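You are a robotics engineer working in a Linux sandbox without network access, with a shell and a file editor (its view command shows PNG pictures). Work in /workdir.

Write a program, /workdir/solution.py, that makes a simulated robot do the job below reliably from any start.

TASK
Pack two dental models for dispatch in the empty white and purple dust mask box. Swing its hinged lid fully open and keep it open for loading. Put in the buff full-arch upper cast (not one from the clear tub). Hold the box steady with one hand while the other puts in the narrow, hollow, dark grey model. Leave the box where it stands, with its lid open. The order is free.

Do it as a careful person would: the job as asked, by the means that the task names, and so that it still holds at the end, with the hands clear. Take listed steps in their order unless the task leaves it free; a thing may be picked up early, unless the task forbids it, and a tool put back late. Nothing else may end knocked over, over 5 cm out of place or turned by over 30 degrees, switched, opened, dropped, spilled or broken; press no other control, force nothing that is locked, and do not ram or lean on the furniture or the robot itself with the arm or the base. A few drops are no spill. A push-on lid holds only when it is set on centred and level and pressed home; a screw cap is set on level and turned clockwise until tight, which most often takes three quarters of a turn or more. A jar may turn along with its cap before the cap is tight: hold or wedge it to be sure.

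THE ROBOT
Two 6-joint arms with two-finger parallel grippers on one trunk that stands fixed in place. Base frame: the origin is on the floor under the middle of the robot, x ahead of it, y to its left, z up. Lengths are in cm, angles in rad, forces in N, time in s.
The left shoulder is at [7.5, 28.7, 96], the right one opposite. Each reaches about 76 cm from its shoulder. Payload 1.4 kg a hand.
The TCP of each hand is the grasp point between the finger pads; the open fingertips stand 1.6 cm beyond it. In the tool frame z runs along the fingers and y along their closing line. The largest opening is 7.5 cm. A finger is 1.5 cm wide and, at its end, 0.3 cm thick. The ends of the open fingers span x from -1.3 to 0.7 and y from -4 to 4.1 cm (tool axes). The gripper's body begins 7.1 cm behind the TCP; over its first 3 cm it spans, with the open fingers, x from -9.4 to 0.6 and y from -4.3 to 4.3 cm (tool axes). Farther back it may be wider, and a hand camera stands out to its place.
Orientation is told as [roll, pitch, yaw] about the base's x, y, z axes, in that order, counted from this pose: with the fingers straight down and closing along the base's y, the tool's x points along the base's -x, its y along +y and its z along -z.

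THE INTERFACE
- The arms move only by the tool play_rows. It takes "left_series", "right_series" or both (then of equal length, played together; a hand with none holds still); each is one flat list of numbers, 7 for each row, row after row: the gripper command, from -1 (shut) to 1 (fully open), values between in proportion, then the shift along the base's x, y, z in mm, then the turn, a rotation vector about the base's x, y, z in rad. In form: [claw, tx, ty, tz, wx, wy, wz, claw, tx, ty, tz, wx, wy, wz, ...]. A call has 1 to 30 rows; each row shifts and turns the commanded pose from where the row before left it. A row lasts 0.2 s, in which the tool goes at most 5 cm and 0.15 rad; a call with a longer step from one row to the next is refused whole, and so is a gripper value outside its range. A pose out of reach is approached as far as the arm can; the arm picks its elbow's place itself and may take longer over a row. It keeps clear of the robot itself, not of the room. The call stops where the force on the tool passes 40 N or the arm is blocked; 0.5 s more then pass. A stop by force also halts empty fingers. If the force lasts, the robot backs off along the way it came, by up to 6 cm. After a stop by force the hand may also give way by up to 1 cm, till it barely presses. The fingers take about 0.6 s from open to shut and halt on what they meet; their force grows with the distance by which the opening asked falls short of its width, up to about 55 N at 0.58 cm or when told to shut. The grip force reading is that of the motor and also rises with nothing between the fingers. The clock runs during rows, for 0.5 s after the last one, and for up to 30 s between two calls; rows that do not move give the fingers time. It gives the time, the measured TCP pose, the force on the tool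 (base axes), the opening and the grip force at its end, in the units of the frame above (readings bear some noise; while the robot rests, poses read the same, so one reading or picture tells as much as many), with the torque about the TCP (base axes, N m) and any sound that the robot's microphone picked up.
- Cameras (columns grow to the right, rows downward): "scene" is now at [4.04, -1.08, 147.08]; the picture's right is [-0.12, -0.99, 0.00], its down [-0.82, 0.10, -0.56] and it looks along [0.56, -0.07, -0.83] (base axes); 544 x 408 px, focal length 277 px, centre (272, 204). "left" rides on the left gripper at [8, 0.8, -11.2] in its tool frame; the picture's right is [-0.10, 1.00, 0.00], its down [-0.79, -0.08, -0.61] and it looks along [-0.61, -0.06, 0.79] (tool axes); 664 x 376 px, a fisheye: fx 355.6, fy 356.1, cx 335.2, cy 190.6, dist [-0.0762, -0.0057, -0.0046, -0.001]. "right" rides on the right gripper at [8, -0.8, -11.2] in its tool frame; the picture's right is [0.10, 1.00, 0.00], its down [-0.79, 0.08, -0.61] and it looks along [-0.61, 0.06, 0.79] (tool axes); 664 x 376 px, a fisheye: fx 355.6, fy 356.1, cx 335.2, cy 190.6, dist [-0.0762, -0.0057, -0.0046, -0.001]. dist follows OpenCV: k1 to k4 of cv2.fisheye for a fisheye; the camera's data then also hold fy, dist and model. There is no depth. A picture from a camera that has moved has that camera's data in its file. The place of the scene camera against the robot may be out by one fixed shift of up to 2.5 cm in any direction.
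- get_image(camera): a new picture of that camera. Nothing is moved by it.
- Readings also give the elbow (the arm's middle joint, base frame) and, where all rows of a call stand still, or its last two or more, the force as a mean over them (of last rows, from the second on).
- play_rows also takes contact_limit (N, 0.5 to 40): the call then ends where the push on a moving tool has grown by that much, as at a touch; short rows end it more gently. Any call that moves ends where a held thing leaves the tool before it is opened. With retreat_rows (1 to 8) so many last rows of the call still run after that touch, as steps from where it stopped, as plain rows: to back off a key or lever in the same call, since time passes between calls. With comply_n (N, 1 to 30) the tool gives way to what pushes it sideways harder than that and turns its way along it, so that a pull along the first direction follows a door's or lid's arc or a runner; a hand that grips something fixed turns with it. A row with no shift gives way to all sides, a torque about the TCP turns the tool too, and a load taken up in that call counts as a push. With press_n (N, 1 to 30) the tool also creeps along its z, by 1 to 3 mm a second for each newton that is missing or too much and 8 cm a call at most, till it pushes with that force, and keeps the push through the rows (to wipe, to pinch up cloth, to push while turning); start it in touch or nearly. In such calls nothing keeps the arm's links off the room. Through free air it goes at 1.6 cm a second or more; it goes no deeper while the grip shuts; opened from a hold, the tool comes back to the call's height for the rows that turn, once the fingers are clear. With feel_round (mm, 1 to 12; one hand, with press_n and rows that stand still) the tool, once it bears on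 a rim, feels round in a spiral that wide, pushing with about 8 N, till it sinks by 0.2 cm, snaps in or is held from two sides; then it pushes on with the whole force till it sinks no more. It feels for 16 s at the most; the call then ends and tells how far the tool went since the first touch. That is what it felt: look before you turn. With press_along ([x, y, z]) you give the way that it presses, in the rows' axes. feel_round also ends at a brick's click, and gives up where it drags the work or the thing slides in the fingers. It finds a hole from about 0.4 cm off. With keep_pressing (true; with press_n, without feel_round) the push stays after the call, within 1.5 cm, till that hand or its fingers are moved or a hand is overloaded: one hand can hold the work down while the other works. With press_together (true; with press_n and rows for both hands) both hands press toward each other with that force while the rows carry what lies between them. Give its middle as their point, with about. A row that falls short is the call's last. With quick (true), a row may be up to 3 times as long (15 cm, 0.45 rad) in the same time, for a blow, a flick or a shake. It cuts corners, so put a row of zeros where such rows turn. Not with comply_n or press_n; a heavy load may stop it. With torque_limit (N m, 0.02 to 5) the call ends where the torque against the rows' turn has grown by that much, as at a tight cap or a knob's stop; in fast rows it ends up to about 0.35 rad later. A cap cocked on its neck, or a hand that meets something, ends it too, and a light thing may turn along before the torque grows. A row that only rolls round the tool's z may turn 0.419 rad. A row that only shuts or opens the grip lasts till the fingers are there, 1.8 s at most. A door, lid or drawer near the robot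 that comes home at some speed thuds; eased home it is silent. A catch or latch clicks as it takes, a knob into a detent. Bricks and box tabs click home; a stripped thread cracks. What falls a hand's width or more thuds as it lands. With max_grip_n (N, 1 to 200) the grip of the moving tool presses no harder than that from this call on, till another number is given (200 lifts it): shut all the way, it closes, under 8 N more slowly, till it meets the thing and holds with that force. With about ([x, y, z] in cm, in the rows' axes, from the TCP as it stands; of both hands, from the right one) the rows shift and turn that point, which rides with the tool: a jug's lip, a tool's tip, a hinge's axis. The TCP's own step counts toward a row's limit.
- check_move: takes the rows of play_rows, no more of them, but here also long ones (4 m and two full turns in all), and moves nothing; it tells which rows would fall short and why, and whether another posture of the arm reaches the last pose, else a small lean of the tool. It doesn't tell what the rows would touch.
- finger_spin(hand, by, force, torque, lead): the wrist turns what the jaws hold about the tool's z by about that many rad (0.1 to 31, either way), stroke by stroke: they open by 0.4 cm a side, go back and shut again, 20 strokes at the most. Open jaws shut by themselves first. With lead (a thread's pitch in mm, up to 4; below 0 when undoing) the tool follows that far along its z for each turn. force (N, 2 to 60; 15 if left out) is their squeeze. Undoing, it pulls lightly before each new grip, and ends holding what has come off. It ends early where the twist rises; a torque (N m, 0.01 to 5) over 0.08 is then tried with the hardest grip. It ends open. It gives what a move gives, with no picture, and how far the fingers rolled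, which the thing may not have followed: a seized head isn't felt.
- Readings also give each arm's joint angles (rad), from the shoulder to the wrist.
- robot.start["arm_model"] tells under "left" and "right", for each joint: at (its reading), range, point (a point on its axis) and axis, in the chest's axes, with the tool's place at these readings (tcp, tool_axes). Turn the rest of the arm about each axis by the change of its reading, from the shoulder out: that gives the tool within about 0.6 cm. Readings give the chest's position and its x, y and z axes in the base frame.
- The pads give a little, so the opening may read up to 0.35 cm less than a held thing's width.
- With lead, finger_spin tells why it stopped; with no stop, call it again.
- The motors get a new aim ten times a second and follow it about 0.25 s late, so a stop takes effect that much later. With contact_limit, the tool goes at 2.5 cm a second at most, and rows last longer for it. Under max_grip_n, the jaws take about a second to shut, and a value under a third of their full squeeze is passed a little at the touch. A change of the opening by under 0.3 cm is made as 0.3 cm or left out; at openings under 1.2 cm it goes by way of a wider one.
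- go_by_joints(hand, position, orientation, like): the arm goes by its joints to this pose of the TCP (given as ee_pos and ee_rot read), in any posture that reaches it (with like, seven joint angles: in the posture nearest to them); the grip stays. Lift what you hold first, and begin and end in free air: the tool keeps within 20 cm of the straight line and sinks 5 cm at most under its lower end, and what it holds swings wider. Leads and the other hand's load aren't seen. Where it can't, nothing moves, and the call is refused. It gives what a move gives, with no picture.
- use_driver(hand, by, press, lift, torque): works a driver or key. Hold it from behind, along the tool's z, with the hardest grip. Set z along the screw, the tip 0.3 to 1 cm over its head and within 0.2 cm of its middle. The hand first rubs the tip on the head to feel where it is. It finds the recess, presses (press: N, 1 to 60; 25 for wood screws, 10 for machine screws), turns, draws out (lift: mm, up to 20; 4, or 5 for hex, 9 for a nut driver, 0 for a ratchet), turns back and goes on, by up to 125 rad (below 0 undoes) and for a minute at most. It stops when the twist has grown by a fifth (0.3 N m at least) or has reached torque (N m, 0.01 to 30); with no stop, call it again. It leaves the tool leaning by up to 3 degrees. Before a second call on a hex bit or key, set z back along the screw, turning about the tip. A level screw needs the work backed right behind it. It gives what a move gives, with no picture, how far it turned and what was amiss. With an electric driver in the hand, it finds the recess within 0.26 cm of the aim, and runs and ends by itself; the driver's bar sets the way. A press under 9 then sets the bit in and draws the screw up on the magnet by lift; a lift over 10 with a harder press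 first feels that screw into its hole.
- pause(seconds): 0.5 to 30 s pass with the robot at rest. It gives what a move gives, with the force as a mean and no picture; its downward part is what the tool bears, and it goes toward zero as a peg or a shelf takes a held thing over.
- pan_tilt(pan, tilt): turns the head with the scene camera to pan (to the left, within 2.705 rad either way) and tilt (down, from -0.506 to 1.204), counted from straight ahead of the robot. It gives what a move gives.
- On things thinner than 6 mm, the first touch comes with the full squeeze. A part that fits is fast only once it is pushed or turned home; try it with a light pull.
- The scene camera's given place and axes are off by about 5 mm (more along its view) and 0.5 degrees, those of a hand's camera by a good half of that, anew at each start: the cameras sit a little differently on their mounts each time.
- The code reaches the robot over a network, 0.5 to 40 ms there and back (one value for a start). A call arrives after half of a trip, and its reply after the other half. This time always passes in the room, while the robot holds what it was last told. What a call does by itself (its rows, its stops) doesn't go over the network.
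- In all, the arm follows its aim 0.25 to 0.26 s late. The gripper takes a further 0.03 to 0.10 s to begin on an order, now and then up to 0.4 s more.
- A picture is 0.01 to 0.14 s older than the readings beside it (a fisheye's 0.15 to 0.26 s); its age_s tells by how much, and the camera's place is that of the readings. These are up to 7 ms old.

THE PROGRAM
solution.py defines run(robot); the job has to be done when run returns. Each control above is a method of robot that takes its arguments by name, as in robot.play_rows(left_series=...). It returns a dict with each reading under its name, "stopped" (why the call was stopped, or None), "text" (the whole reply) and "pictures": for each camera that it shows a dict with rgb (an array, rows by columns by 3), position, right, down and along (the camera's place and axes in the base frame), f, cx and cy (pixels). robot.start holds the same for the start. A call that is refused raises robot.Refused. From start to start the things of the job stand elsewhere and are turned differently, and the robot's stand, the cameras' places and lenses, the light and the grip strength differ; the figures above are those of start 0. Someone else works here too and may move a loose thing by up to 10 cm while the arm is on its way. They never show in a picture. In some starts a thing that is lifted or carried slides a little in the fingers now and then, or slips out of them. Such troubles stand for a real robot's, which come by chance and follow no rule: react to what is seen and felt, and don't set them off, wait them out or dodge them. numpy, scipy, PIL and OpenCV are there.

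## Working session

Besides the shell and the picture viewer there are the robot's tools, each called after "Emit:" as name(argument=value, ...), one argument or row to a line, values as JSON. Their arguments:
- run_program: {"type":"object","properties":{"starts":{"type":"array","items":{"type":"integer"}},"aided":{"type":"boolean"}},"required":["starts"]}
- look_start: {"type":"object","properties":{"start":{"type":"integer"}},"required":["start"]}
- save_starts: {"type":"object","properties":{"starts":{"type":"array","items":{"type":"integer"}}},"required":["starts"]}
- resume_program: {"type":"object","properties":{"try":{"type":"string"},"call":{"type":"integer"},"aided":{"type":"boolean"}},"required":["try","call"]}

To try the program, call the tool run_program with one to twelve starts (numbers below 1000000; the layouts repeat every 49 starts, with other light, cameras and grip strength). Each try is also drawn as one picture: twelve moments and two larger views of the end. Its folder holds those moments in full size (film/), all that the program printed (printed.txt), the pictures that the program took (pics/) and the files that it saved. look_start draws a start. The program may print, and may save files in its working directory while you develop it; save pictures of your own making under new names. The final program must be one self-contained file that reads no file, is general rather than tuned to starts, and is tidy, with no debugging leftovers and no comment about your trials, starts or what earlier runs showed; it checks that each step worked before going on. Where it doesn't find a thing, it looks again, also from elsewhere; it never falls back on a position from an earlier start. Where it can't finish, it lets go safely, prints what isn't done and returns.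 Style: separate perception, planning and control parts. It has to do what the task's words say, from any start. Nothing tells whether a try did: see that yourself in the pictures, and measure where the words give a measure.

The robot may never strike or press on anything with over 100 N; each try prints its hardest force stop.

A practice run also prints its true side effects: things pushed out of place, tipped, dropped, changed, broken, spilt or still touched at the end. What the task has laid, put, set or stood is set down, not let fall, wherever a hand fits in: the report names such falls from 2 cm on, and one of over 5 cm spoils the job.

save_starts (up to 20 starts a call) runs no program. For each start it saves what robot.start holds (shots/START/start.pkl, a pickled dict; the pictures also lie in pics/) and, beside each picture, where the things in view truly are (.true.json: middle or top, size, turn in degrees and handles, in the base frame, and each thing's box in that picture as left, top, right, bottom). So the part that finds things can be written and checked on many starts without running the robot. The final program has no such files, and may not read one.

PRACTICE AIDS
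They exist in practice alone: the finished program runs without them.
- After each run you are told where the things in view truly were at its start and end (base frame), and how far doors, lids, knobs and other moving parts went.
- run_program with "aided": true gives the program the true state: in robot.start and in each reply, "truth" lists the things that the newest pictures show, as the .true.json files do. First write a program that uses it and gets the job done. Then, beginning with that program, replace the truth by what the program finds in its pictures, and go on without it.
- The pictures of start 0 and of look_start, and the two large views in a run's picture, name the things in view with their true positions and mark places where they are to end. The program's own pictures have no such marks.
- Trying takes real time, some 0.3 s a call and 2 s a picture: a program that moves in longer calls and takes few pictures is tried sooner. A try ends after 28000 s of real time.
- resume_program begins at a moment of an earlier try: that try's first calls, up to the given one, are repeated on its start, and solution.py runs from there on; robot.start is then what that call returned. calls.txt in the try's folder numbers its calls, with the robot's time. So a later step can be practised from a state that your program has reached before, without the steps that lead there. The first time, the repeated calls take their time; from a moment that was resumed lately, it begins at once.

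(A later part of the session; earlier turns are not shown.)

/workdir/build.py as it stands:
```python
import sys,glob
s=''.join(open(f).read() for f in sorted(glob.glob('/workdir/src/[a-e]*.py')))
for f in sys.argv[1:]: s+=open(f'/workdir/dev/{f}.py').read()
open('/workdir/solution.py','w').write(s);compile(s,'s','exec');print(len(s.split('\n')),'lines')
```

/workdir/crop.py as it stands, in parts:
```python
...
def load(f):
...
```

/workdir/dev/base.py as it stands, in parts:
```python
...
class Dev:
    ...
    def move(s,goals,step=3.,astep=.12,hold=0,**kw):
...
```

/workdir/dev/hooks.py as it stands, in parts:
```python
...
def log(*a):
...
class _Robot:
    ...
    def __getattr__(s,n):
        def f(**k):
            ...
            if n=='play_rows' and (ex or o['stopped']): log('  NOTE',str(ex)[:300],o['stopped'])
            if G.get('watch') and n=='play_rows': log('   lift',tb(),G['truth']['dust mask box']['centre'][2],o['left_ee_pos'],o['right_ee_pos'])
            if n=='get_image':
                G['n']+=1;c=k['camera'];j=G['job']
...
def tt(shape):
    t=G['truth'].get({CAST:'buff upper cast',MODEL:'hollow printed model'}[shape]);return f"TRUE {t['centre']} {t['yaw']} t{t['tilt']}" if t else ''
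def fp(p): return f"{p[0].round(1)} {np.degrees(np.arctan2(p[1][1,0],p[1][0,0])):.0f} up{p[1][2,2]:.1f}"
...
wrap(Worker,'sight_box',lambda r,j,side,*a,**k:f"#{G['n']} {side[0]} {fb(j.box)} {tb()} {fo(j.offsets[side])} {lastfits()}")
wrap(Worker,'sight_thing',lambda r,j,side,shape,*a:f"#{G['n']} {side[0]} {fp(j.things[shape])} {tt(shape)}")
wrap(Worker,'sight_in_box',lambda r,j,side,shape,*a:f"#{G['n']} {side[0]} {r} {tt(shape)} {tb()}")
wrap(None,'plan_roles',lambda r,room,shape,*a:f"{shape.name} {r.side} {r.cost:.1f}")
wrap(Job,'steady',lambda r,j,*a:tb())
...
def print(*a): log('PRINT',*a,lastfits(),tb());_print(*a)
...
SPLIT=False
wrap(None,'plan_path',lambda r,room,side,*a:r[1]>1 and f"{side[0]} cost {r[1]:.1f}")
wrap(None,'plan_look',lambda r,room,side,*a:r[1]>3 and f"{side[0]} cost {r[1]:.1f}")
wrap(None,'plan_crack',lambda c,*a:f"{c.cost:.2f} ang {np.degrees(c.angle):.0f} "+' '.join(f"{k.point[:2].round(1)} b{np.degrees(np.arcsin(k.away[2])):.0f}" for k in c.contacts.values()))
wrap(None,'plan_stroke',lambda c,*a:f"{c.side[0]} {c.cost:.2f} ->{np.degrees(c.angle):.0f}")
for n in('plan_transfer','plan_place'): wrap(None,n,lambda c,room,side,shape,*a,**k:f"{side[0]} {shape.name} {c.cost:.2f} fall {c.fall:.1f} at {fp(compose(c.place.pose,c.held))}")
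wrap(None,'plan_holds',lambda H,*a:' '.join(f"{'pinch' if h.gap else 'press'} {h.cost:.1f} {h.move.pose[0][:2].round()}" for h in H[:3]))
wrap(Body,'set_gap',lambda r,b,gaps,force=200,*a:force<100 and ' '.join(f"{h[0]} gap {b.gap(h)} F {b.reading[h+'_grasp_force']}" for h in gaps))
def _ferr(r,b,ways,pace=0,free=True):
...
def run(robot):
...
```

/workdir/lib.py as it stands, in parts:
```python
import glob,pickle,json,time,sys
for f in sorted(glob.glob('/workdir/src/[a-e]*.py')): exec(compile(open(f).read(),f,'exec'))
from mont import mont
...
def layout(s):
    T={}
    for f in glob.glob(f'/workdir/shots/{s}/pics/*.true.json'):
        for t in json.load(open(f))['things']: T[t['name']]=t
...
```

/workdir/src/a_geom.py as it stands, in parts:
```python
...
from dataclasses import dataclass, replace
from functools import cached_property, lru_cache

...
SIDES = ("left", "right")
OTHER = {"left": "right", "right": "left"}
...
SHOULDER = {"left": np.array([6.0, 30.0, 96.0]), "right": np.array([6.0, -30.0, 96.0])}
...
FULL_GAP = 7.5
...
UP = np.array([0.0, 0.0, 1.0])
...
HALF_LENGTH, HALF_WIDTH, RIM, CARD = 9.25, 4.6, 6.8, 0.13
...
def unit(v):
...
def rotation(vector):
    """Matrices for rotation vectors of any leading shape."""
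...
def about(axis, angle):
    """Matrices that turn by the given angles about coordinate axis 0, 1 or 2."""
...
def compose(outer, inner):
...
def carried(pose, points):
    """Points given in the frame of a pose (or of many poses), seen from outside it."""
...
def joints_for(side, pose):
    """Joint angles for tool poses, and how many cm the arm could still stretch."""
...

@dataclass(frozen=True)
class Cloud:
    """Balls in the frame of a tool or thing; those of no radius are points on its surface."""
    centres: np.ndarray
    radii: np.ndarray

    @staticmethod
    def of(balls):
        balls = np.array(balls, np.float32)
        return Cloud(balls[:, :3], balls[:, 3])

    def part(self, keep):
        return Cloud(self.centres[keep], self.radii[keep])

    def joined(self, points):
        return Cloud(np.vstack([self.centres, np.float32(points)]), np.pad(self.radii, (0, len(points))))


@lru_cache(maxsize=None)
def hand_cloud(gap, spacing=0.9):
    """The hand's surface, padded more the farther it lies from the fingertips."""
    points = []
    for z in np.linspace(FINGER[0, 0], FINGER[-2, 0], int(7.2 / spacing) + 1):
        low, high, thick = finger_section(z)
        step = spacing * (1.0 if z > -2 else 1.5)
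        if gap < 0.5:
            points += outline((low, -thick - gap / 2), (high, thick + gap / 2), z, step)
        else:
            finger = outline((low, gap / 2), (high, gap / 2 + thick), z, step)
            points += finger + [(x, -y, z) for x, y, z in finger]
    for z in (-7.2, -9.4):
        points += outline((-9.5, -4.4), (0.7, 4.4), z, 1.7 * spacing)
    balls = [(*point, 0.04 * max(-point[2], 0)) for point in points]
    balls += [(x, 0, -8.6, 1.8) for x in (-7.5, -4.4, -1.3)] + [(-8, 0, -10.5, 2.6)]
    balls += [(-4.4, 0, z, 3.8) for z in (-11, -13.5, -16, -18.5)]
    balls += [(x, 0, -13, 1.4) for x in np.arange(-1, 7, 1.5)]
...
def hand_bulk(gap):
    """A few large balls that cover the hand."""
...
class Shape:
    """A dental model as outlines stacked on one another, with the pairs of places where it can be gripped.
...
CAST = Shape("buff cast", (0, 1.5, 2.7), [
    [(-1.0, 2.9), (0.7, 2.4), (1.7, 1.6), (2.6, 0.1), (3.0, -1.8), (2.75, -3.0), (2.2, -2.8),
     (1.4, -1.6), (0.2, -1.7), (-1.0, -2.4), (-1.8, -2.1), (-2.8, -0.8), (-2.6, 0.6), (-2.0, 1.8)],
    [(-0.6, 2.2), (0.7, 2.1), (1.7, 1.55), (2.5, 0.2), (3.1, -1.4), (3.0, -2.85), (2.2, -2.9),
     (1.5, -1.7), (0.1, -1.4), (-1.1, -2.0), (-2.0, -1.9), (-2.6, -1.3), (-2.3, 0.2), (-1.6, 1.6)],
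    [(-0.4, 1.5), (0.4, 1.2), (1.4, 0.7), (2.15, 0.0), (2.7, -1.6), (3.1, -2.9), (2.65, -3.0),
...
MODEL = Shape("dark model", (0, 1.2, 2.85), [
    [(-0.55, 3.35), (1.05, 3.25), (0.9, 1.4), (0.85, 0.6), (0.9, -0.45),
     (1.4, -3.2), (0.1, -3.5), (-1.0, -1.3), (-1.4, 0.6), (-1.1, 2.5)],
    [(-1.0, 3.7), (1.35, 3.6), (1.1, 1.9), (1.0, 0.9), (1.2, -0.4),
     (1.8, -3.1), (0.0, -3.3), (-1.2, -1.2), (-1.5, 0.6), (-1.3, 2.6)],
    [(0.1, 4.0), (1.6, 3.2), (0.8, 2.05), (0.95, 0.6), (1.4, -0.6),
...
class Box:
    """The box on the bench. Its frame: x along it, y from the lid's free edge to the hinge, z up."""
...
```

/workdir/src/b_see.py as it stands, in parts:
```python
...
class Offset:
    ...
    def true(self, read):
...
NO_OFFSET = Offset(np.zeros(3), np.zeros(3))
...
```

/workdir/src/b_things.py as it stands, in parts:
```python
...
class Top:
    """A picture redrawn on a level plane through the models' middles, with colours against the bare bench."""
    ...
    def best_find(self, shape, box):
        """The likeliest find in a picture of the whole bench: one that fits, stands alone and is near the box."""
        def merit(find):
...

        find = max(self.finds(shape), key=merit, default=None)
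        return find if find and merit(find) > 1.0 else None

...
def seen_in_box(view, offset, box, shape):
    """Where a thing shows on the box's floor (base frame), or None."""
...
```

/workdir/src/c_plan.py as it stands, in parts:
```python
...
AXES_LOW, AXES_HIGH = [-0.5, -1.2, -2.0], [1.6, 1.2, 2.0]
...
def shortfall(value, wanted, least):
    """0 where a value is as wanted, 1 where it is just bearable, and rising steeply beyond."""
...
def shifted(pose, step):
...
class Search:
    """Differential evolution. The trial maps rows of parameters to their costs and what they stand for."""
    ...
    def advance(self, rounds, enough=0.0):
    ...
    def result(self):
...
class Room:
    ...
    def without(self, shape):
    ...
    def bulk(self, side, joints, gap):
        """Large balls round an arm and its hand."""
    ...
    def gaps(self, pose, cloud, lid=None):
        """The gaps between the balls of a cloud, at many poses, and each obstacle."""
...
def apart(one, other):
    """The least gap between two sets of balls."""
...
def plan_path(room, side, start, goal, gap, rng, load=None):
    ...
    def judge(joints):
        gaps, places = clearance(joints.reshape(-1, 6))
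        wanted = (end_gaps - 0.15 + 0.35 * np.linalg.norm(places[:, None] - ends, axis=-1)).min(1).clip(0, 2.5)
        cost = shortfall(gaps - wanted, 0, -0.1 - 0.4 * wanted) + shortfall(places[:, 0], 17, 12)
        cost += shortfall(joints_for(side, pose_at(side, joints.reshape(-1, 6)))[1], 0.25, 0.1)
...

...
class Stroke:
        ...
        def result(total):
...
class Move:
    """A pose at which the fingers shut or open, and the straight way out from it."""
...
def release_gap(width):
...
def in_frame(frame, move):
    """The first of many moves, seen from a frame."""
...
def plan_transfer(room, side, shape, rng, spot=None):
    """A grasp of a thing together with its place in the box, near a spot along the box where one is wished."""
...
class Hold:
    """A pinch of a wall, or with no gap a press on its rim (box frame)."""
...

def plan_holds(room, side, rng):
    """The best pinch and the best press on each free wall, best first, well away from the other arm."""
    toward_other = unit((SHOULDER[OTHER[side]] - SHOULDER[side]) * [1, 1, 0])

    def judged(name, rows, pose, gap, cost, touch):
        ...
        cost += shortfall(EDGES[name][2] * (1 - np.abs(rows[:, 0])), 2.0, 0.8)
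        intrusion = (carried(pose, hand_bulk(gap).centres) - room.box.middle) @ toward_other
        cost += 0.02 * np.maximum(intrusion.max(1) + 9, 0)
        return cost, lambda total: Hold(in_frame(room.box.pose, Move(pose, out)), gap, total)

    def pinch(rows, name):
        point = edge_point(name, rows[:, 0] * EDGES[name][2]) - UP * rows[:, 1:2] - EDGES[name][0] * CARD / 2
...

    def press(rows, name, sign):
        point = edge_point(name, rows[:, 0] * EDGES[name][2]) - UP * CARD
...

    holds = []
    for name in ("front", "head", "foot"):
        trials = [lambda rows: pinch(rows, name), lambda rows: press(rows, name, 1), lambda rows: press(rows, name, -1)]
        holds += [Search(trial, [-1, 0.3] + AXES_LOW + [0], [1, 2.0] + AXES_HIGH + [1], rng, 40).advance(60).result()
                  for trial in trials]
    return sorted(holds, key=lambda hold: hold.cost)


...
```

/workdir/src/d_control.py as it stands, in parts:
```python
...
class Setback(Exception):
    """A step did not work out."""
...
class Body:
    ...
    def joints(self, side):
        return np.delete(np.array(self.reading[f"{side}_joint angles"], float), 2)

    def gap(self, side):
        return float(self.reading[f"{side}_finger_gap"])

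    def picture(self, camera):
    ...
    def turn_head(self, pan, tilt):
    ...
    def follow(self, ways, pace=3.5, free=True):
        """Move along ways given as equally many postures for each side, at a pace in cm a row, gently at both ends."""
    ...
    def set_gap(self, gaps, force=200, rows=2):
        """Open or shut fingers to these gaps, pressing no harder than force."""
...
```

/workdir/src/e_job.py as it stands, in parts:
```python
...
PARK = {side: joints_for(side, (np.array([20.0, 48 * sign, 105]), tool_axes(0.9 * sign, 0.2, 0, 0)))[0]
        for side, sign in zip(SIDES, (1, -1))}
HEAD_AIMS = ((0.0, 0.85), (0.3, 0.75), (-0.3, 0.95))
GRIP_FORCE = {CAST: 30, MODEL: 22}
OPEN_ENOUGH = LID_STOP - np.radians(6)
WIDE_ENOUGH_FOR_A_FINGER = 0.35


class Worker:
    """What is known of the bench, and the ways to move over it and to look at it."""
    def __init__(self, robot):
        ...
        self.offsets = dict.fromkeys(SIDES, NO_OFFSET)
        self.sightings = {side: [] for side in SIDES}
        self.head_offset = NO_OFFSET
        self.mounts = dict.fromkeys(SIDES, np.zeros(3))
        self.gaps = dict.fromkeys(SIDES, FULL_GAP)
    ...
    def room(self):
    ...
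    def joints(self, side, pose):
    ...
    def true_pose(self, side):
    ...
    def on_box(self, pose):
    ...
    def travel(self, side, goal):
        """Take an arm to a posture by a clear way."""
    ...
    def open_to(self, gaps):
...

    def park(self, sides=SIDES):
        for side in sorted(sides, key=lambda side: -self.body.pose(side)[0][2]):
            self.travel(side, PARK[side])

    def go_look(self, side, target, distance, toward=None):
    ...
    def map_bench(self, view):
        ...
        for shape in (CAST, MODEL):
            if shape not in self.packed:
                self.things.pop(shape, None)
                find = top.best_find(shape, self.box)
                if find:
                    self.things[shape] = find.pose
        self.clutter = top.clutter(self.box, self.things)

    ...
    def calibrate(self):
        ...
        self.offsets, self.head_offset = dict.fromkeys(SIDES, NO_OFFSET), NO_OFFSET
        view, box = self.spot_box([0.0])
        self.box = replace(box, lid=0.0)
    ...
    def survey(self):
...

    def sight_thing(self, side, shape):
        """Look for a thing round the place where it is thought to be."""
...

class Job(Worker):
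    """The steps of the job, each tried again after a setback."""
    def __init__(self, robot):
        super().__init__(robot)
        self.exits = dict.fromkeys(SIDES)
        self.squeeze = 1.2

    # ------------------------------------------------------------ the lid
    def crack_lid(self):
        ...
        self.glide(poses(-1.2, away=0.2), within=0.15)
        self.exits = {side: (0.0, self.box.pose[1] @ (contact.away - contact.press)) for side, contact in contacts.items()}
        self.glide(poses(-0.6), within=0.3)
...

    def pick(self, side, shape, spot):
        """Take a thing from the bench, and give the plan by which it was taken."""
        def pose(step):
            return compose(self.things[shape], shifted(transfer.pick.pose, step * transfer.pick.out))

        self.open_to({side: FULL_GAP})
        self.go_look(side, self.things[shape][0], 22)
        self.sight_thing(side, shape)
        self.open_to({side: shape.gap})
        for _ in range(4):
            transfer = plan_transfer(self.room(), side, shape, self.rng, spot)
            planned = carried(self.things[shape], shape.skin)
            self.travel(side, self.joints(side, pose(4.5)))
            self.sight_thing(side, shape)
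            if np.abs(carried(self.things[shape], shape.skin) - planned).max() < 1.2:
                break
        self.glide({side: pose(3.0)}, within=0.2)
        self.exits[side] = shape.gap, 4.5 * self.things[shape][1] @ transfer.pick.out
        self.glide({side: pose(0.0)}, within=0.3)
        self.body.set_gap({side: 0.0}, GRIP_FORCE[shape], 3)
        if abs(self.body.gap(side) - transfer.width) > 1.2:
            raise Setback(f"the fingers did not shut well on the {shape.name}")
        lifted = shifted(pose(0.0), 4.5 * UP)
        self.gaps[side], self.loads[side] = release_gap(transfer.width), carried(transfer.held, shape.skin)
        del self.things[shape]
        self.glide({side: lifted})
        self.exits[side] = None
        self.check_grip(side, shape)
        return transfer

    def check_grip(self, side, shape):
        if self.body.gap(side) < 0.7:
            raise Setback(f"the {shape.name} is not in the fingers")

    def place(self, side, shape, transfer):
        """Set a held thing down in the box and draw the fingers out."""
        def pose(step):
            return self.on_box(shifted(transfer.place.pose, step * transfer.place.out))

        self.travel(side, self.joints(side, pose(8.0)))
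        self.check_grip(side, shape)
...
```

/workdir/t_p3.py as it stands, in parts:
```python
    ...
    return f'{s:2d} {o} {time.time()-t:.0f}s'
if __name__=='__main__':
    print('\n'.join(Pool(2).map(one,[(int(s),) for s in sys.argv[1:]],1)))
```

```bash
cd /workdir && export OMP_NUM_THREADS=1 OPENBLAS_NUM_THREADS=1 && sed -i 's/    print(f"\[{G\[.calls.\]}\]",\*a,file=LOG)/    _print(f"[{G['"'"'calls'"'"']}]",*a,file=LOG)/' dev/hooks.py && grep -n "file=LOG" dev/hooks.py && cat > dry.py <<'E'
# offline dry run: ideal arms, perception replaced by the layout's truth. usage: dry.py starts...
import sys,os,glob,json,pickle,time,importlib.util,numpy as np
from multiprocessing import Pool
def one(s):
    os.makedirs(f'/tmp/dry{s}',exist_ok=True);os.chdir(f'/tmp/dry{s}')
    src=''.join(open(f).read() for f in sorted(glob.glob('/workdir/src/[a-e]*.py')))
    import types;M=types.ModuleType('sol');sys.modules['sol']=M;g=M.__dict__;exec(compile(src,'sol','exec'),g)
    T={t['name']:t for f in glob.glob(f'/workdir/shots/{s}/pics/*.true.json') for t in json.load(open(f))['things']}
    b=T['dust mask box'];P=lambda n:(np.array([*T[n]['centre'][:2],75.3]),M.about(2,np.radians(T[n]['yaw'])))
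    st=pickle.load(open(f'/workdir/shots/{s}/start.pkl','rb'))
    class R:
        Refused=KeyError
        def __init__(r):
            r.start=st;r.t=0;r.gap=dict.fromkeys(M.SIDES,7.5);r.width={}
            r.p={h:(np.array(st[h+'_ee_pos']),M.Rotation.from_euler('xyz',st[h+'_ee_rot']).as_matrix()@M.FINGERS_DOWN) for h in M.SIDES}
        def read(r):
            o=dict(time=r.t,stopped=None,text='')
            for h in M.SIDES:
                o[h+'_ee_pos']=r.p[h][0].round(2);o[h+'_ee_rot']=M.Rotation.from_matrix(r.p[h][1]@M.FINGERS_DOWN).as_euler('xyz')
                o[h+'_joint angles']=np.insert(M.joints_for(h,r.p[h])[0],2,0);o[h+'_finger_gap']=r.gap[h];o[h+'_grasp_force']=0
            return o
        def play_rows(r,max_grip_n=200,**k):
            for h in M.SIDES:
                rows=np.reshape(k.get(h+'_series',[]),(-1,7));assert len(rows)<=30
                for row in rows:
                    assert np.linalg.norm(row[1:4])<=50 and np.linalg.norm(row[4:])<=.15 and abs(row[0])<=1
                    r.p[h]=r.p[h][0]+row[1:4]/10,M.rotation(row[4:])@r.p[h][1]
                    if row[0]>-1: r.width.pop(h,0)
                    elif 15<max_grip_n<100: r.width[h]=W['width']
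                    r.gap[h]=max((row[0]+1)*3.75,r.width.get(h,0))
                if len(rows): n=len(rows)
            r.t+=.2*n+.5;return r.read()
        def pan_tilt(r,**k): return r.read()
    W={};M.JOINT_FRICTION=M.JOINT_FRICTION*0;Wk=M.Worker
    def calibrate(j):
        j.box=M.Box(*b['centre'][:2],np.radians(b['yaw']));j.things={M.CAST:P('buff upper cast'),M.MODEL:P('hollow printed model')}
        for h in M.SIDES: j.go_look(h,j.box.middle,25)
        j.park()
    Wk.calibrate=calibrate;Wk.survey=lambda j:None;Wk.sight_box=lambda j,*a,**k:None;Wk.sight_thing=lambda j,*a,**k:None
    Wk.sight_in_box=lambda j,c,sh:(sh in j.packed or j.packed.append(sh),True)[1]
    if hasattr(Wk,'sight_held'): Wk.sight_held=lambda j,side,sh,held:held
    pt=M.plan_transfer
    def ptw(*a,**k): r=pt(*a,**k);W['width']=r.width;return r
    M.plan_transfer=ptw
    H=open('/workdir/dev/hooks.py').read().replace("if n=='get_image'","if 0").replace("if G.get('watch') and","if 0 and");exec(compile(H,'hooks','exec'),g)
    t=time.time();M.run(R());L=open('log.txt').read().split('\n')
    keep=[l.split('] ',1)[-1] for l in L if any(w in l for w in('plan_path','plan_look','PRINT','Error','END','plan_roles'))]
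    tr=[l.split('] ',1)[-1].split(' at')[0][14:] for l,m in zip(L,L[1:]) if 'plan_transfer' in l and ('sight_thing' in m or 'plan_path' in m)]
    ho=[l.split('plan_holds ')[1][:9] for l in L if 'plan_holds' in l]
    import re
    return re.sub(r' \(\d+s\)|plan_|buff |dark ','',f"{s:2d} {time.time()-t:.0f}s {'; '.join(keep)} || {'; '.join(tr)} {ho}")
if __name__=='__main__':
    for r in Pool(2,maxtasksperchild=1).imap(one,[int(x) for x in sys.argv[1:]]): print(r,flush=True)
E
python dry.py 1 22
```

```text
7:    _print(f"[{G['calls']}]",*a,file=LOG);LOG.flush()
Setback: no clear way for the left arm
Setback: the dark model is not to be seen
Setback: the dark model is not to be seen
Setback: the dark model is not to be seen
Setback: the dark model is not to be seen
Setback: the dark model is not to be seen
Setback: the dark model is not to be seen
Setback: the dark model is not to be seen
Setback: the dark model is not to be seen
Not done: put in the dark model
 1 48s roles cast right 0.7; roles model left 28.7; path l cost 20.8; PRINT Setback: no clear way for the left arm  ; path l cost 6.6; PRINT Setback: the model is not to be seen  ; PRINT Setback: the model is not to be seen  ; PRINT Setback: the model is not to be seen  ; PRINT Setback: the model is not to be seen  ; PRINT Setback: the model is not to be seen  ; PRINT Setback: the model is not to be seen  ; PRINT Setback: the model is not to be seen  ; PRINT Setback: the model is not to be seen  ; PRINT Not done: put in the model  ; END 176.79999999999995 || r cast 0.65 fall 1.7; l model 18.86 fall 2.0 ['press 6.0', 'press 8.2']
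22 80s roles cast left 1.1; roles model left 18.8; path r cost 11.2; path r cost 12.7; END 213.0 || l cast 0.83 fall 1.7; l model 0.92 fall 1.7 ['press 17.', 'press 2.9']
```

```bash
cd /workdir && export OMP_NUM_THREADS=1 OPENBLAS_NUM_THREADS=1 && python - <<'E'
s=open('src/c_plan.py').read()
s=s.replace(""".min(1).clip(0, 2.5)
        cost = shortfall(gaps - wanted, 0, -0.1 - 0.4 * wanted)""",""".min(1).clip(None, 2.5)
        cost = shortfall(gaps - wanted, 0, -0.15 - 0.4 * np.maximum(wanted, 0))""")
s=s.replace('''def plan_holds(room, side, rng):
    """The best pinch and the best press on each free wall, best first, well away from the other arm."""
    toward_other = unit((SHOULDER[OTHER[side]] - SHOULDER[side]) * [1, 1, 0])
''','''def plan_holds(room, side, rng, needed):
    """The best pinch and presses on each free wall, best first, keeping out of a needed space (balls)."""
''')
s=s.replace('''        intrusion = (carried(pose, hand_bulk(gap).centres) - room.box.middle) @ toward_other
        cost += 0.02 * np.maximum(intrusion.max(1) + 9, 0)
        return cost, lambda total: Hold(in_frame(room.box.pose, Move(pose, out)), gap, total)
''','''        intrusion = np.maximum(4 - apart(room.bulk(side, room.posture(side, pose)[0], gap), needed), 0)
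        return cost + 0.3 * intrusion, lambda _: Hold(in_frame(room.box.pose, Move(pose, out)), gap, float(cost[0]))
''')
s=s.replace('''    holds = []
    for name in ("front", "head", "foot"):
        trials = [lambda rows: pinch(rows, name), lambda rows: press(rows, name, 1), lambda rows: press(rows, name, -1)]
        holds += [Search(trial, [-1, 0.3] + AXES_LOW + [0], [1, 2.0] + AXES_HIGH + [1], rng, 40).advance(60).result()
                  for trial in trials]
    return sorted(holds, key=lambda hold: hold.cost)
''','''    trials = [trial for name in ("front", "head", "foot")
              for trial in (partial(pinch, name), partial(press, name, 1), partial(press, name, -1))]
    searches = [Search(trial, [-1, 0.3] + AXES_LOW + [0], [1, 2.0] + AXES_HIGH + [1], rng, 40).advance(60) for trial in trials]
    return [search.result() for search in sorted(searches, key=lambda search: search.cost)]
''').replace("def pinch(rows, name):","def pinch(name, rows):").replace("def press(rows, name, sign):","def press(name, sign, rows):")
a=s.index("@dataclass(frozen=True)\nclass Roles")
s=s[:a]+'''@dataclass(frozen=True)
class Roles:
    """The hand that carries a thing and its plan, and how the other hand steadies the box, if it does."""
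    side: str
    transfer: Transfer
    hold: Hold = None

    @property
    def cost(self):
        return self.transfer.cost + (self.hold.cost if self.hold else 0)


def plan_roles(room, shape, rng, steadied, spot=None):
    """Share out the work of putting a thing into the box."""
    def posture(side, move):
        return room.posture(side, compose(room.box.pose, move.pose))[0]

    best = None
    for side in sorted(SIDES, key=lambda side: np.linalg.norm(room.things[shape][0] - SHOULDER[side])):
        alone = plan_transfer(room, side, shape, rng, spot)
        holds = [None]
        if steadied:
            holds = plan_holds(room, OTHER[side], rng, room.bulk(side, posture(side, alone.place), shape.gap))[:4]
        for hold in holds:
            roles = Roles(side, alone, hold)
            if best and roles.cost > best.cost - 0.5:
                continue
            if hold:
                arms = {**room.arms, OTHER[side]: (posture(OTHER[side], hold.move), hold.gap)}
                roles = Roles(side, plan_transfer(replace(room, arms=arms), side, shape, rng, spot), hold)
            best = roles if best is None or roles.cost < best.cost else best
        if best.cost < 1.5:
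            break
    return best
'''
open('src/c_plan.py','w').write(s)
s=open('src/a_geom.py').read()
s=s.replace("import cached_property, lru_cache","import cached_property, lru_cache, partial");open('src/a_geom.py','w').write(s)
s=open('src/b_things.py').read()
s=s.replace("merit(find) > 1.0 else","merit(find) > 1.15 else");open('src/b_things.py','w').write(s)

s=open('src/e_job.py').read()
s=s.replace('''            if shape not in self.packed:
                self.things.pop(shape, None)
                find = top.best_find(shape, self.box)
                if find:
                    self.things[shape] = find.pose
''','''            find = None if shape in self.packed else top.best_find(shape, self.box)
            if find:
                self.things[shape] = find.pose
''')
s=s.replace('''        for side in sorted(sides, key=lambda side: -self.body.pose(side)[0][2]):
            self.travel(side, PARK[side])
''','''        if self.box is None:
            self.body.follow({side: [self.body.joints(side), PARK[side]] for side in SIDES})
        for side in sorted(SIDES, key=lambda side: -self.body.pose(side)[0][2]) if self.box else ():
            self.travel(side, PARK[side])
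''').replace("def park(self, sides=SIDES):","def park(self):")
a=s.index("    def sight_thing(");b=s.index("class Job(Worker)")
s=s[:a]+'''    def sight_thing(self, side, shape, middle, least_fit=0.68):
        """Whether a hand's camera sees a thing on the bench round a place."""
        top = Top(self.view(side), self.offsets[side], self.box, middle[:2] - 20, middle[:2] + 20, 0.12)
        finds = [find for find in top.finds(shape) if find.fit > least_fit and np.linalg.norm(find.pose[0] - middle) < 15]
        if finds:
            self.things[shape] = finds[0].pose
        return bool(finds)

    def sight_in_box(self, camera, shape):
        """Whether a camera sees a thing lie in the box."""
        place = seen_in_box(self.view(camera), self.offsets.get(camera, self.head_offset), self.box, shape)
        if place is not None:
            self.things[shape] = place, self.things.get(shape, self.box.pose)[1]
            self.packed.append(shape)
        return place is not None

    def look_into_box(self, side, shape):
        self.go_look(side, self.box.middle - 2 * UP, 24)
        return self.sight_in_box(side, shape)

    def search(self, shape):
        """Look for a lost thing: in the box, with the head turned, then all round the box with the hands."""
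        for side in SIDES:
            if self.look_into_box(side, shape):
                return
            self.park()
        for aim in HEAD_AIMS[::-1]:
            self.body.turn_head(*aim)
            self.map_bench(self.view("scene"))
        for side, sign in zip(SIDES, (1, -1)):
            for step in ((5, 14), (-14, 5), (-8, 25)):
                if shape in self.things:
                    return
                middle = self.box.middle + [step[0], sign * step[1], Shape.MIDDLE - RIM / 2]
                self.go_look(side, middle, 28)
                self.sight_thing(side, shape, middle, 0.75)
            self.park()


'''+s[b:]
s=s.replace('''        self.exits = dict.fromkeys(SIDES)
        self.squeeze = 1.2
''','''        self.exits, self.sources = dict.fromkeys(SIDES), dict.fromkeys(SIDES)
        self.squeeze = 1.2
''')
s=s.replace("{side: (0.0, self.box.pose[1] @ (contact.away - contact.press)) for side","{side: self.box.pose[1] @ (contact.away - contact.press) for side")
a=s.index("    def pick(self")
s=s[:a]+'''    def pick(self, side, shape, spot):
        """Take a thing from the bench, and give the plan by which it was taken."""
        def pose(step):
            return compose(self.things[shape], shifted(transfer.pick.pose, step * transfer.pick.out))

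        def look():
            if not self.sight_thing(side, shape, self.things[shape][0]):
                del self.things[shape]
                raise Setback(f"the {shape.name} is not where it was")

        self.open_to({side: FULL_GAP})
        self.go_look(side, self.things[shape][0], 22)
        look()
        self.open_to({side: shape.gap})
        for _ in range(4):
            transfer = plan_transfer(self.room(), side, shape, self.rng, spot)
            planned = carried(self.things[shape], shape.skin)
            self.travel(side, self.joints(side, pose(4.5)))
            look()
            if np.abs(carried(self.things[shape], shape.skin) - planned).max() < 1.2:
                break
        self.glide({side: pose(3.0)}, within=0.2)
        self.exits[side] = 4.5 * self.things[shape][1] @ transfer.pick.out
        self.glide({side: pose(0.0)}, within=0.3)
        self.body.set_gap({side: 0.0}, GRIP_FORCE[shape], 3)
        if abs(self.body.gap(side) - transfer.width) > 1.2:
            raise Setback(f"the fingers did not shut well on the {shape.name}")
        self.sources[side] = pose(0.0), self.exits[side]
        self.gaps[side], self.loads[side] = release_gap(transfer.width), carried(transfer.held, shape.skin)
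        self.exits[side] = 4.5 * UP
        del self.things[shape]
        self.leave(side)
        self.check_grip(side, shape)
        return transfer

    def check_grip(self, side, shape):
        if self.body.gap(side) < EMPTY_GAP:
            raise Setback(f"the {shape.name} is not in the fingers")

    def place(self, side, shape, transfer):
        """Set a held thing down in the box and draw the fingers out."""
        def pose(step):
            return self.on_box(shifted(transfer.place.pose, step * transfer.place.out))

        self.travel(side, self.joints(side, pose(8.0)))
        self.check_grip(side, shape)
        self.sight_box(side, nudged=shape is MODEL)
        self.glide({side: pose(6.0)}, within=0.25)
        self.exits[side] = 8.0 * self.box.pose[1] @ transfer.place.out
        self.glide({side: pose(0.0)}, within=0.5)
        self.check_grip(side, shape)
        self.loads[side] = None
        self.leave(side)
        position, axes = compose(pose(0.0), transfer.held)
        self.things[shape] = position - UP * transfer.fall, axes

    def put_back(self, side):
        """Set a held thing down where it was taken from."""
        pose, step = self.sources[side]
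        self.travel(side, self.joints(side, shifted(pose, 4.5 * UP)))
        self.glide({side: shifted(pose, 0.3 * UP)})
        self.loads[side], self.exits[side] = None, step
        self.leave(side)

    def steady(self, side, hold):
        """Pinch a wall of the box, or press on its rim."""
        def pose(step):
            return self.on_box(shifted(hold.move.pose, step * hold.move.out))

        self.open_to({side: hold.gap})
        self.travel(side, self.joints(side, pose(4.0)))
        self.sight_box(side)
        self.glide({side: pose(3.0)}, within=0.2)
        self.exits[side] = 4.0 * self.box.pose[1] @ hold.move.out
        if hold.gap:
            self.glide({side: pose(0.0)}, within=0.25)
            self.body.set_gap({side: 0.0}, 6, 3)
            self.glide({side: shifted(pose(0.0), -0.5 * UP)}, free=False)
        else:
            self.glide({side: pose(-0.8)}, free=False)

    def leave(self, side):
        """Draw a hand back from what it touches, letting go unless it carries a thing."""
        step, self.exits[side] = self.exits[side], None
        if step is not None:
            if self.loads[side] is None:
                self.body.set_gap({side: self.gaps[side]})
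            self.glide({side: shifted(self.true_pose(side), step)})

    def pack(self, shape):
        """Put a thing into the box and see that it lies there. The cast leaves the model its end of the box."""
        spot = None
        if shape is CAST and MODEL in self.things:
            later = plan_roles(self.room().without(CAST), MODEL, self.rng, True).transfer
            spot = np.copysign(5.0, -compose(later.place.pose, later.held)[0][0])
        roles = plan_roles(self.room(), shape, self.rng, shape is MODEL, spot)
        side = roles.side
        if roles.hold:
            self.steady(OTHER[side], roles.hold)
        self.place(side, shape, self.pick(side, shape, spot))
        self.sight_in_box(side, shape)
        self.leave(OTHER[side])
        if not self.look_into_box(side, shape) and shape not in self.packed:
            del self.things[shape]

    # ------------------------------------------------------------ the whole

    def undone(self):
        lid = [] if self.box and self.box.lid > OPEN_ENOUGH else ["open the lid"]
        return lid + [f"put in the {shape.name}" for shape in (CAST, MODEL) if shape not in self.packed]

    def next_step(self):
        shape = MODEL if CAST in self.packed else CAST
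        if self.box.lid < WIDE_ENOUGH_FOR_A_FINGER:
            self.crack_lid()
        elif self.box.lid < OPEN_ENOUGH:
            self.swing_lid()
        elif shape in self.things:
            self.pack(shape)
        else:
            self.search(shape)

    def stand_back(self):
        """Set down what is still held, let go of the box and take both arms out of the picture."""
        for side in sorted(SIDES, key=lambda side: self.loads[side] is None):
            if self.loads[side] is not None and self.body.gap(side) < EMPTY_GAP:
                self.loads[side], self.gaps[side] = None, 0.0
            self.leave(side)
            if self.loads[side] is not None:
                self.put_back(side)
        self.park()

    def run(self):
        for steps_left in range(MOST_STEPS, -1, -1):
            try:
                self.stand_back()
                if self.sightings["left"]:
                    self.survey()
                else:
                    self.calibrate()
                if not (steps_left and self.undone()):
                    break
                self.next_step()
            except (Setback, self.body.robot.Refused) as setback:
                print("Setback:", setback)
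        for step in self.undone():
            print("Not done:", step)


def run(robot):
    Job(robot).run()
'''
s=s.replace("WIDE_ENOUGH_FOR_A_FINGER = 0.35\n","WIDE_ENOUGH_FOR_A_FINGER = 0.35\nEMPTY_GAP = 0.7\nMOST_STEPS = 14\n")
s=s.replace('''        self.sightings = {side: [] for side in SIDES}
        self.offsets, self.head_offset = dict.fromkeys(SIDES, NO_OFFSET), NO_OFFSET
        view, box''','''        view, box''')
open('src/e_job.py','w').write(s)
s=open('dev/hooks.py').read()
s=s.replace("""{side[0]} {fp(j.things[shape])} {tt(shape)}")""","""{side[0]} {r} {fp(j.things[shape]) if r else ''} {tt(shape)}")""")
s=s.replace("""f"{shape.name} {r.side} {r.cost:.1f}")""","""f"{shape.name} {r.side[0]} {r.cost:.1f} "+(f"{'pinch' if r.hold.gap else 'press'} {r.hold.cost:.1f}" if r.hold else ''))""")
open('dev/hooks.py','w').write(s)
s=open('dry.py').read()
s=s.replace("Wk.sight_thing=lambda j,*a,**k:None","Wk.sight_thing=lambda j,*a,**k:True").replace("        j.park()\n","        j.park();j.sightings['left'].append(1)\n")
s=s.replace(""" {ho}")""",'")').replace(""".split(' at')[0][14:]""",""".split(' at')[0][14:]+' x'+l.split('[')[2].split()[0]""").replace("'END',","")
open('dry.py','w').write(s)
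E
python dry.py 1 22 3 12
```

```text
 1 38s roles model l 1.1 pinch 0.0; roles cast r 0.7 ; roles model l 0.7 pinch 0.0 || r cast 1.08 fall 1.7 x2.3; l model 1.05 fall 1.8 x-4.2
22 88s roles model l 4.2 press 1.5; roles cast l 1.4 ; roles model l 4.0 press 2.2 || l cast 1.42 fall 1.8 x0.3; l model 1.41 fall 2.2 x-4.
 3 98s roles model l 3.4 pinch 0.0; roles cast l 1.2 ; path l cost 1.1; roles model l 4.8 press 1.6 || l cast 1.17 fall 1.2 x0.9; l model 2.70 fall 2.3 x-4.8
12 97s roles model r 6.4 press 2.9; roles cast r 2.4 ; roles model r 6.3 press 3.0; path r cost 2.8 || r cast 2.36 fall 2.7 x-2.1; r model 3.05 fall 2.5 x2.9
```

```bash
cd /workdir && python build.py hooks split
```

```text
2186 lines
```

Emit:
run_program(
  starts=[1,3,22],
  aided=true,
)

```text
start 1: the program ran to its end; ended at 259 s after 104 calls; force stops 0; side effects: none; picture: runs/014_start1/film.png
truly, at the start (base frame, cm): dust mask box lid middle [61.9, -0.2, 80.9], turned to -0.0 degrees (shut 0.0, open 110.0); buff upper cast middle [37.8, -6.8, 75.4], turned -133.0 degrees; dust mask box middle [61.9, -0.2, 77.4], turned -90.0 degrees; hollow printed model middle [56.9, 14.9, 75.4], turned -53.0 degrees; microfibre cloth middle [50.2, -47.2, 74.3], its own corners [[37.8, -36.4, 74.3], [39.3, -58.8, 74.4], [61.9, -57.5, 74.3], [60.4, -35.1, 74.4]], 100% lying open; sponge middle [38.0, -75.0, 75.6]; small base former middle [49.2, 33.8, 75.6], turned -90.0 degrees
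truly, at the end (base frame, cm): dust mask box lid middle [69.1, 0.1, 85.1], turned to 110.0 degrees (shut 0.0, open 110.0); buff upper cast middle [63.8, -1.7, 75.8], turned -110.0 degrees; dust mask box middle [62.8, -0.1, 77.4], turned -88.0 degrees; hollow printed model middle [63.3, 4.7, 75.8], turned 50.0 degrees; handpiece middle [43.4, 59.8, 75.3], turned 53.0 degrees; collet ring middle [43.8, 59.4, 75.3], turned to 0.0 degrees (shut 0.0, open 60.0); microfibre cloth middle [50.2, -47.2, 74.3], its own corners [[37.8, -36.4, 74.3], [39.3, -58.8, 74.4], [61.9, -57.5, 74.3], [60.4, -35.1, 74.4]], 100% lying open; small base former middle [49.2, 33.8, 75.6], turned -90.0 degrees; sponge middle [38.0, -75.0, 75.6]; white cast scrap middle [54.2, 40.6, 76.7], turned -66.0 degrees
truly, parts that move: dust mask box lid turns from 0 (shut) to 110 (open) degrees: -0 at the start, -0 to 110 on the way, 110 at the end; collet ring turns from 0 (shut) to 60 (open) degrees: 0 at the start, 0 to 0 on the way, 0 at the end

start 3: the program ran to its end; ended at 402 s after 127 calls; force stops 0; side effects: none; picture: runs/014_start3/film.png
truly, at the start (base frame, cm): dust mask box lid middle [60.4, -3.8, 80.9], turned to -0.0 degrees (shut 0.0, open 110.0); buff upper cast middle [47.4, -22.2, 75.4], turned 160.0 degrees; dust mask box middle [60.4, -3.8, 77.4], turned 175.0 degrees; hollow printed model middle [46.3, 7.2, 75.4], turned -23.0 degrees; small base former middle [54.2, 28.7, 75.6], turned -90.0 degrees; white cast scrap middle [59.2, 35.6, 76.7], turned -66.0 degrees
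truly, at the end (base frame, cm): dust mask box lid middle [60.3, -10.3, 85.1], turned to 110.0 degrees (shut 0.0, open 110.0); buff upper cast middle [59.2, -5.1, 75.8], turned 143.0 degrees; dust mask box middle [60.5, -4.1, 77.4], turned 178.0 degrees; hollow printed model middle [64.0, -3.9, 75.8], turned -161.0 degrees; handpiece middle [48.4, 54.8, 75.3], turned 53.0 degrees; collet ring middle [48.8, 54.4, 75.3], turned to 0.0 degrees (shut 0.0, open 60.0)
truly, parts that move: dust mask box lid turns from 0 (shut) to 110 (open) degrees: -0 at the start, -0 to 110 on the way, 110 at the end; collet ring turns from 0 (shut) to 60 (open) degrees: 0 at the start, 0 to 0 on the way, 0 at the end
Setback: the dark model is not where it was

start 22: the program ran to its end; ended at 902 s after 224 calls; force stops 0; side effects: none; picture: runs/014_start22/film.png
truly, at the start (base frame, cm): dust mask box lid middle [64.1, 7.5, 80.9], turned to -0.0 degrees (shut 0.0, open 110.0); buff upper cast middle [50.0, -11.7, 75.4], turned 122.0 degrees; dust mask box middle [64.1, 7.5, 77.4], turned 160.0 degrees; hollow printed model middle [48.5, 27.4, 75.4], turned 176.0 degrees; small base former middle [59.2, 33.7, 75.6], turned -90.0 degrees; white cast scrap middle [64.2, 40.6, 76.7], turned -66.0 degrees
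truly, at the end (base frame, cm): dust mask box lid middle [62.2, 2.4, 85.1], turned to 107.8 degrees (shut 0.0, open 110.0); buff upper cast middle [67.0, -1.7, 75.4], turned -129.0 degrees; dust mask box middle [64.3, 8.1, 77.4], turned 160.0 degrees; hollow printed model middle [48.5, 27.4, 75.4], turned 176.0 degrees
truly, parts that move: dust mask box lid turns from 0 (shut) to 110 (open) degrees: -0 at the start, -0 to 108.9 on the way, 107.8 at the end; collet ring turns from 0 (shut) to 60 (open) degrees: 0 at the start, 0 to 0 on the way, 0 at the end
Setback: the fingers did not shut well on the buff cast
Setback: a move was stopped: stopped in row 3 (left hand): the held thing left the tool; the commanded pose is now the measured one
Setback: the fingers did not shut well on the buff cast
Setback: the fingers did not shut well on the buff cast
Setback: a move was stopped: stopped in row 3 (left hand): the held thing left the tool; the commanded pose is now the measured one
Setback: the fingers did not shut well on the buff cast
Setback: the fingers did not shut well on the buff cast
Setback: the fingers did not shut well on the buff cast
Setback: the fingers did not shut well on the buff cast
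Setback: the buff cast is not where it was
Setback: the buff cast is not where it was
Not done: put in the buff cast
Not done: put in the dark model
```

```bash
cd /workdir && cat > lg.sh <<'E'
#!/bin/bash
# lg.sh run [pattern-to-drop]
sed -E 's/ \([0-9]+s\)$//; s/TRUE /T/g; s/  +/ /g; s/\[ /[/g; s/sight_/s_/; s/plan_/p_/; s/\.0([], ])/\1/g' runs/$1/log.txt | grep -Ev "${2:- follow |lift|p_transfer|p_holds}" | cut -c1-${3:-210}
E
chmod +x lg.sh; ./lg.sh 014_start22 " follow |lift|p_holds|p_transfer r|dark model [0-9]" | head -42; grep -E "lift|follow" runs/014_start1/log.txt | sed -E 's/ \([0-9]+s\)$//' | head -26
```

```text
[12] calibrate box 64.3 8 161 lid 0 T[64.1, 7.5] 160 t0 lid -0 L[0.09 0.11 0.1 ][-0. -0.1 0.8] R[0.66 -0.23 -0.31][1.8 4.1 -3.8] H[-0.49 -0.37 -0.99] <346 0.99 d0.12 l0> <345 0.99 d0.01 l0> b[50.2 -11.5 75.3] 1
[12] p_crack 0.00 ang 41 [6. -4.6] b17 [5.9 4.6] b12
[15] s_box #5 l box 64.3 8 161 lid 0 T[64.1, 7.5] 160 t0 lid -0 [-0.04 0.23 0.12][-0.1 -0.6 0.6] <157 0.90 d0.13 l0>
[18] s_box #6 r box 64.3 8 161 lid 0 T[64.1, 7.5] 160 t0 lid -0 [0.65 0.07 -1.54][2.4 3.9 -1.7] <203 0.85 d0.17 l-1>
[44] survey #7 box 64.7 8.3 162 lid 52 T[64.3, 7.5] 162 t0 lid 44.3 <275 0.87 d0.16 l52> <257 0.90 d0.15 l46> b[49. -11.1 76. ] 152 up-0.5 d[48.6 27.9 75.3] 174 up1 | T[50, -11.7, 75.4] 122 t0 T[48.5, 27.4, 75.
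[44] p_stroke l 0.00 ->113
[47] s_box #9 l box 64.7 8.1 162 lid 49 T[64.3, 7.5] 162 t0 lid 44.3 [-0.02 0.21 0.12][-0.1 -0.5 0.7] <220 0.81 d0.16 l49> <65 0.38 d0.42 l52>
[52] survey #10 box 64.6 8.1 162 lid 105 T[64.3, 7.5] 162 t0 lid 106.4 <235 0.83 d0.15 l105> <224 0.78 d0.15 l106> b[50.2 -11.5 75.3] 129 up1 d[48.6 28.1 75.3] 178 up1 | T[50, -11.7, 75.4] 122 t0 T[48.5, 27.4, 
[52] p_roles dark model l 4.3 press 1.8
[52] p_transfer l buff cast 1.73 fall 2 at [0.4 0.9 3.4] -52 up1.0
[52] p_roles buff cast l 1.7 
[56] s_thing #11 l True [50. -11.7 75.3] 124 up1 T[50, -11.7, 75.4] 122 t0
[56] p_transfer l buff cast 1.71 fall 2 at [0.4 0.8 3.4] -53 up1.0
[58] s_thing #12 l True [50. -11.9 75.3] 122 up1 T[50, -11.7, 75.4] 122 t0
[67] set_gap l gap 1.43 F 31.2
[67] PRINT Setback: the fingers did not shut well on the buff cast T[64.3, 7.5] 162 t0 lid 106.4
[72] survey #13 box 64.6 8.1 162 lid 105 T[64.3, 7.5] 162 t0 lid 106.4 <236 0.84 d0.14 l105> <224 0.78 d0.15 l106> b[51.3 -11.5 76. ] 153 up-0.5 d[48.6 28.1 75.3] 179 up1 | T[52.1, -12, 75.4] 127 t0 T[48.5, 27.
[72] p_roles dark model l 5.3 press 1.7
[72] p_transfer l buff cast 2.63 fall 2.1 at [0.4 1.3 3.5] -5 up0.5
[72] p_roles buff cast l 2.6 
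[75] s_thing #14 l True [52.5 -11.6 75.3] 129 up1 T[52.1, -12, 75.4] 127 t0
[75] p_transfer l buff cast 1.73 fall 2 at [0.3 1. 3.4] -52 up1.0
[77] s_thing #15 l True [52.4 -11.7 75.3] 126 up1 T[52.1, -12, 75.4] 127 t0
[83] NOTE ['stopped in row 3 (left hand): the held thing left the tool; the commanded pose is now the measured one'] stopped in row 3 (left hand): the held thing left the tool; the commanded pose is now the mea
[83] PRINT Setback: a move was stopped: stopped in row 3 (left hand): the held thing left the tool; the commanded pose is now the measured one T[64.3, 7.5] 162 t0 lid 106.4
[88] survey #16 box 64.6 8.1 162 lid 105 T[64.3, 7.5] 162 t0 lid 106.4 <233 0.82 d0.14 l105> <225 0.77 d0.15 l106> b[54.7 -11.7 75.3] 129 up1 d[48.6 27.8 75.3] 175 up1 | T[54.4, -11.9, 75.4] 128 t0 T[48.5, 27.4
[88] p_roles dark model l 6.4 press 1.7
[88] p_transfer l buff cast 1.75 fall 2.1 at [0.3 0.9 3.5] -52 up1.0
[88] p_roles buff cast l 1.7 
[91] s_thing #17 l True [54.7 -12. 75.3] 132 up1 T[54.4, -11.9, 75.4] 128 t0
[91] p_transfer l buff cast 1.72 fall 2 at [0.4 0.9 3.5] -52 up1.0
[93] s_thing #18 l True [54.5 -11.2 75.3] 129 up1 T[54.4, -11.9, 75.4] 128 t0
[96] set_gap l gap 1.26 F 29.5
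[96] PRINT Setback: the fingers did not shut well on the buff cast T[64.3, 7.5] 162 t0 lid 106.4
[101] survey #19 box 64.6 8.1 162 lid 105 T[64.3, 7.5] 162 t0 lid 106.4 <234 0.83 d0.15 l105> <222 0.77 d0.15 l106> b[56.5 -10.5 76. ] 170 up-0.5 d[48.6 27.9 75.3] 175 up1 | T[57.4, -11.2, 75.4] 158 t0 T[48.5, 
[101] p_roles dark model l 4.3 press 1.8
[101] p_transfer l buff cast 3.03 fall 1.5 at [4.9 -2.4 2.9] -0 up0.0
[101] p_roles buff cast l 3 
[104] s_thing #20 l True [57.9 -10.9 75.3] 158 up1 T[57.4, -11.2, 75.4] 158 t0
[104] p_transfer l buff cast 1.75 fall 2 at [0.4 0.8 3.4] -52 up1.0
[106] s_thing #21 l True [57.8 -11. 75.3] 158 up1 T[57.4, -11.2, 75.4] 158 t0
[112] set_gap l gap 0 F 31.6
[18] follow l [-0.01  0.03  0.01] r [ 0.09 -0.07  0.04]
[19] follow l [-0.07  0.04  0.03] r [-0.   -0.08 -0.04]
[20] follow l [0.04 0.   0.1 ] r [-0.02 -0.02  0.  ]
[21] follow l [ 0.06 -0.01  0.07] r [ 0.02  0.   -0.02]
[22] follow l [0.16 0.27 0.11] r [ 0.12 -0.26  0.01]
[23] follow l [0.28 0.56 0.1 ] r [ 0.16 -0.55  0.02]
[24] follow l [0.34 0.84 0.08] r [ 0.25 -0.86 -0.01]
[25]    lift TRUE [62.1, -0.2] -90.0 t0 lid 5.1 77.5 [58.44, 9.69, 81.03] [59.37, -10.67, 80.38]
[26]    lift TRUE [62.2, -0.2] -90.0 t1 lid 15.0 77.5 [58.77, 9.72, 82.16] [59.66, -10.61, 81.72]
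[27]    lift TRUE [62.5, -0.3] -90.0 t1 lid 28.1 77.5 [59.71, 9.65, 83.74] [60.65, -10.58, 83.41]
[28]    lift TRUE [62.5, -0.2] -90.0 t0 lid 32.0 77.4 [60.09, 9.58, 84.39] [60.93, -10.61, 83.69]
[28] follow l [ 0.09  0.69 -0.03] r [ 0.03 -0.88 -0.37]
[29]    lift TRUE [62.5, -0.2] -90.0 t0 lid 30.9 77.4 [60.02, 10.54, 84.53] [60.91, -11.36, 83.93]
[30]    lift TRUE [62.5, -0.2] -90.0 t0 lid 30.9 77.4 [60.01, 12.26, 84.65] [60.83, -13.15, 84.02]
[31]    lift TRUE [62.5, -0.2] -90.0 t0 lid 30.9 77.4 [60.01, 12.26, 84.64] [60.83, -13.15, 84.01]
```

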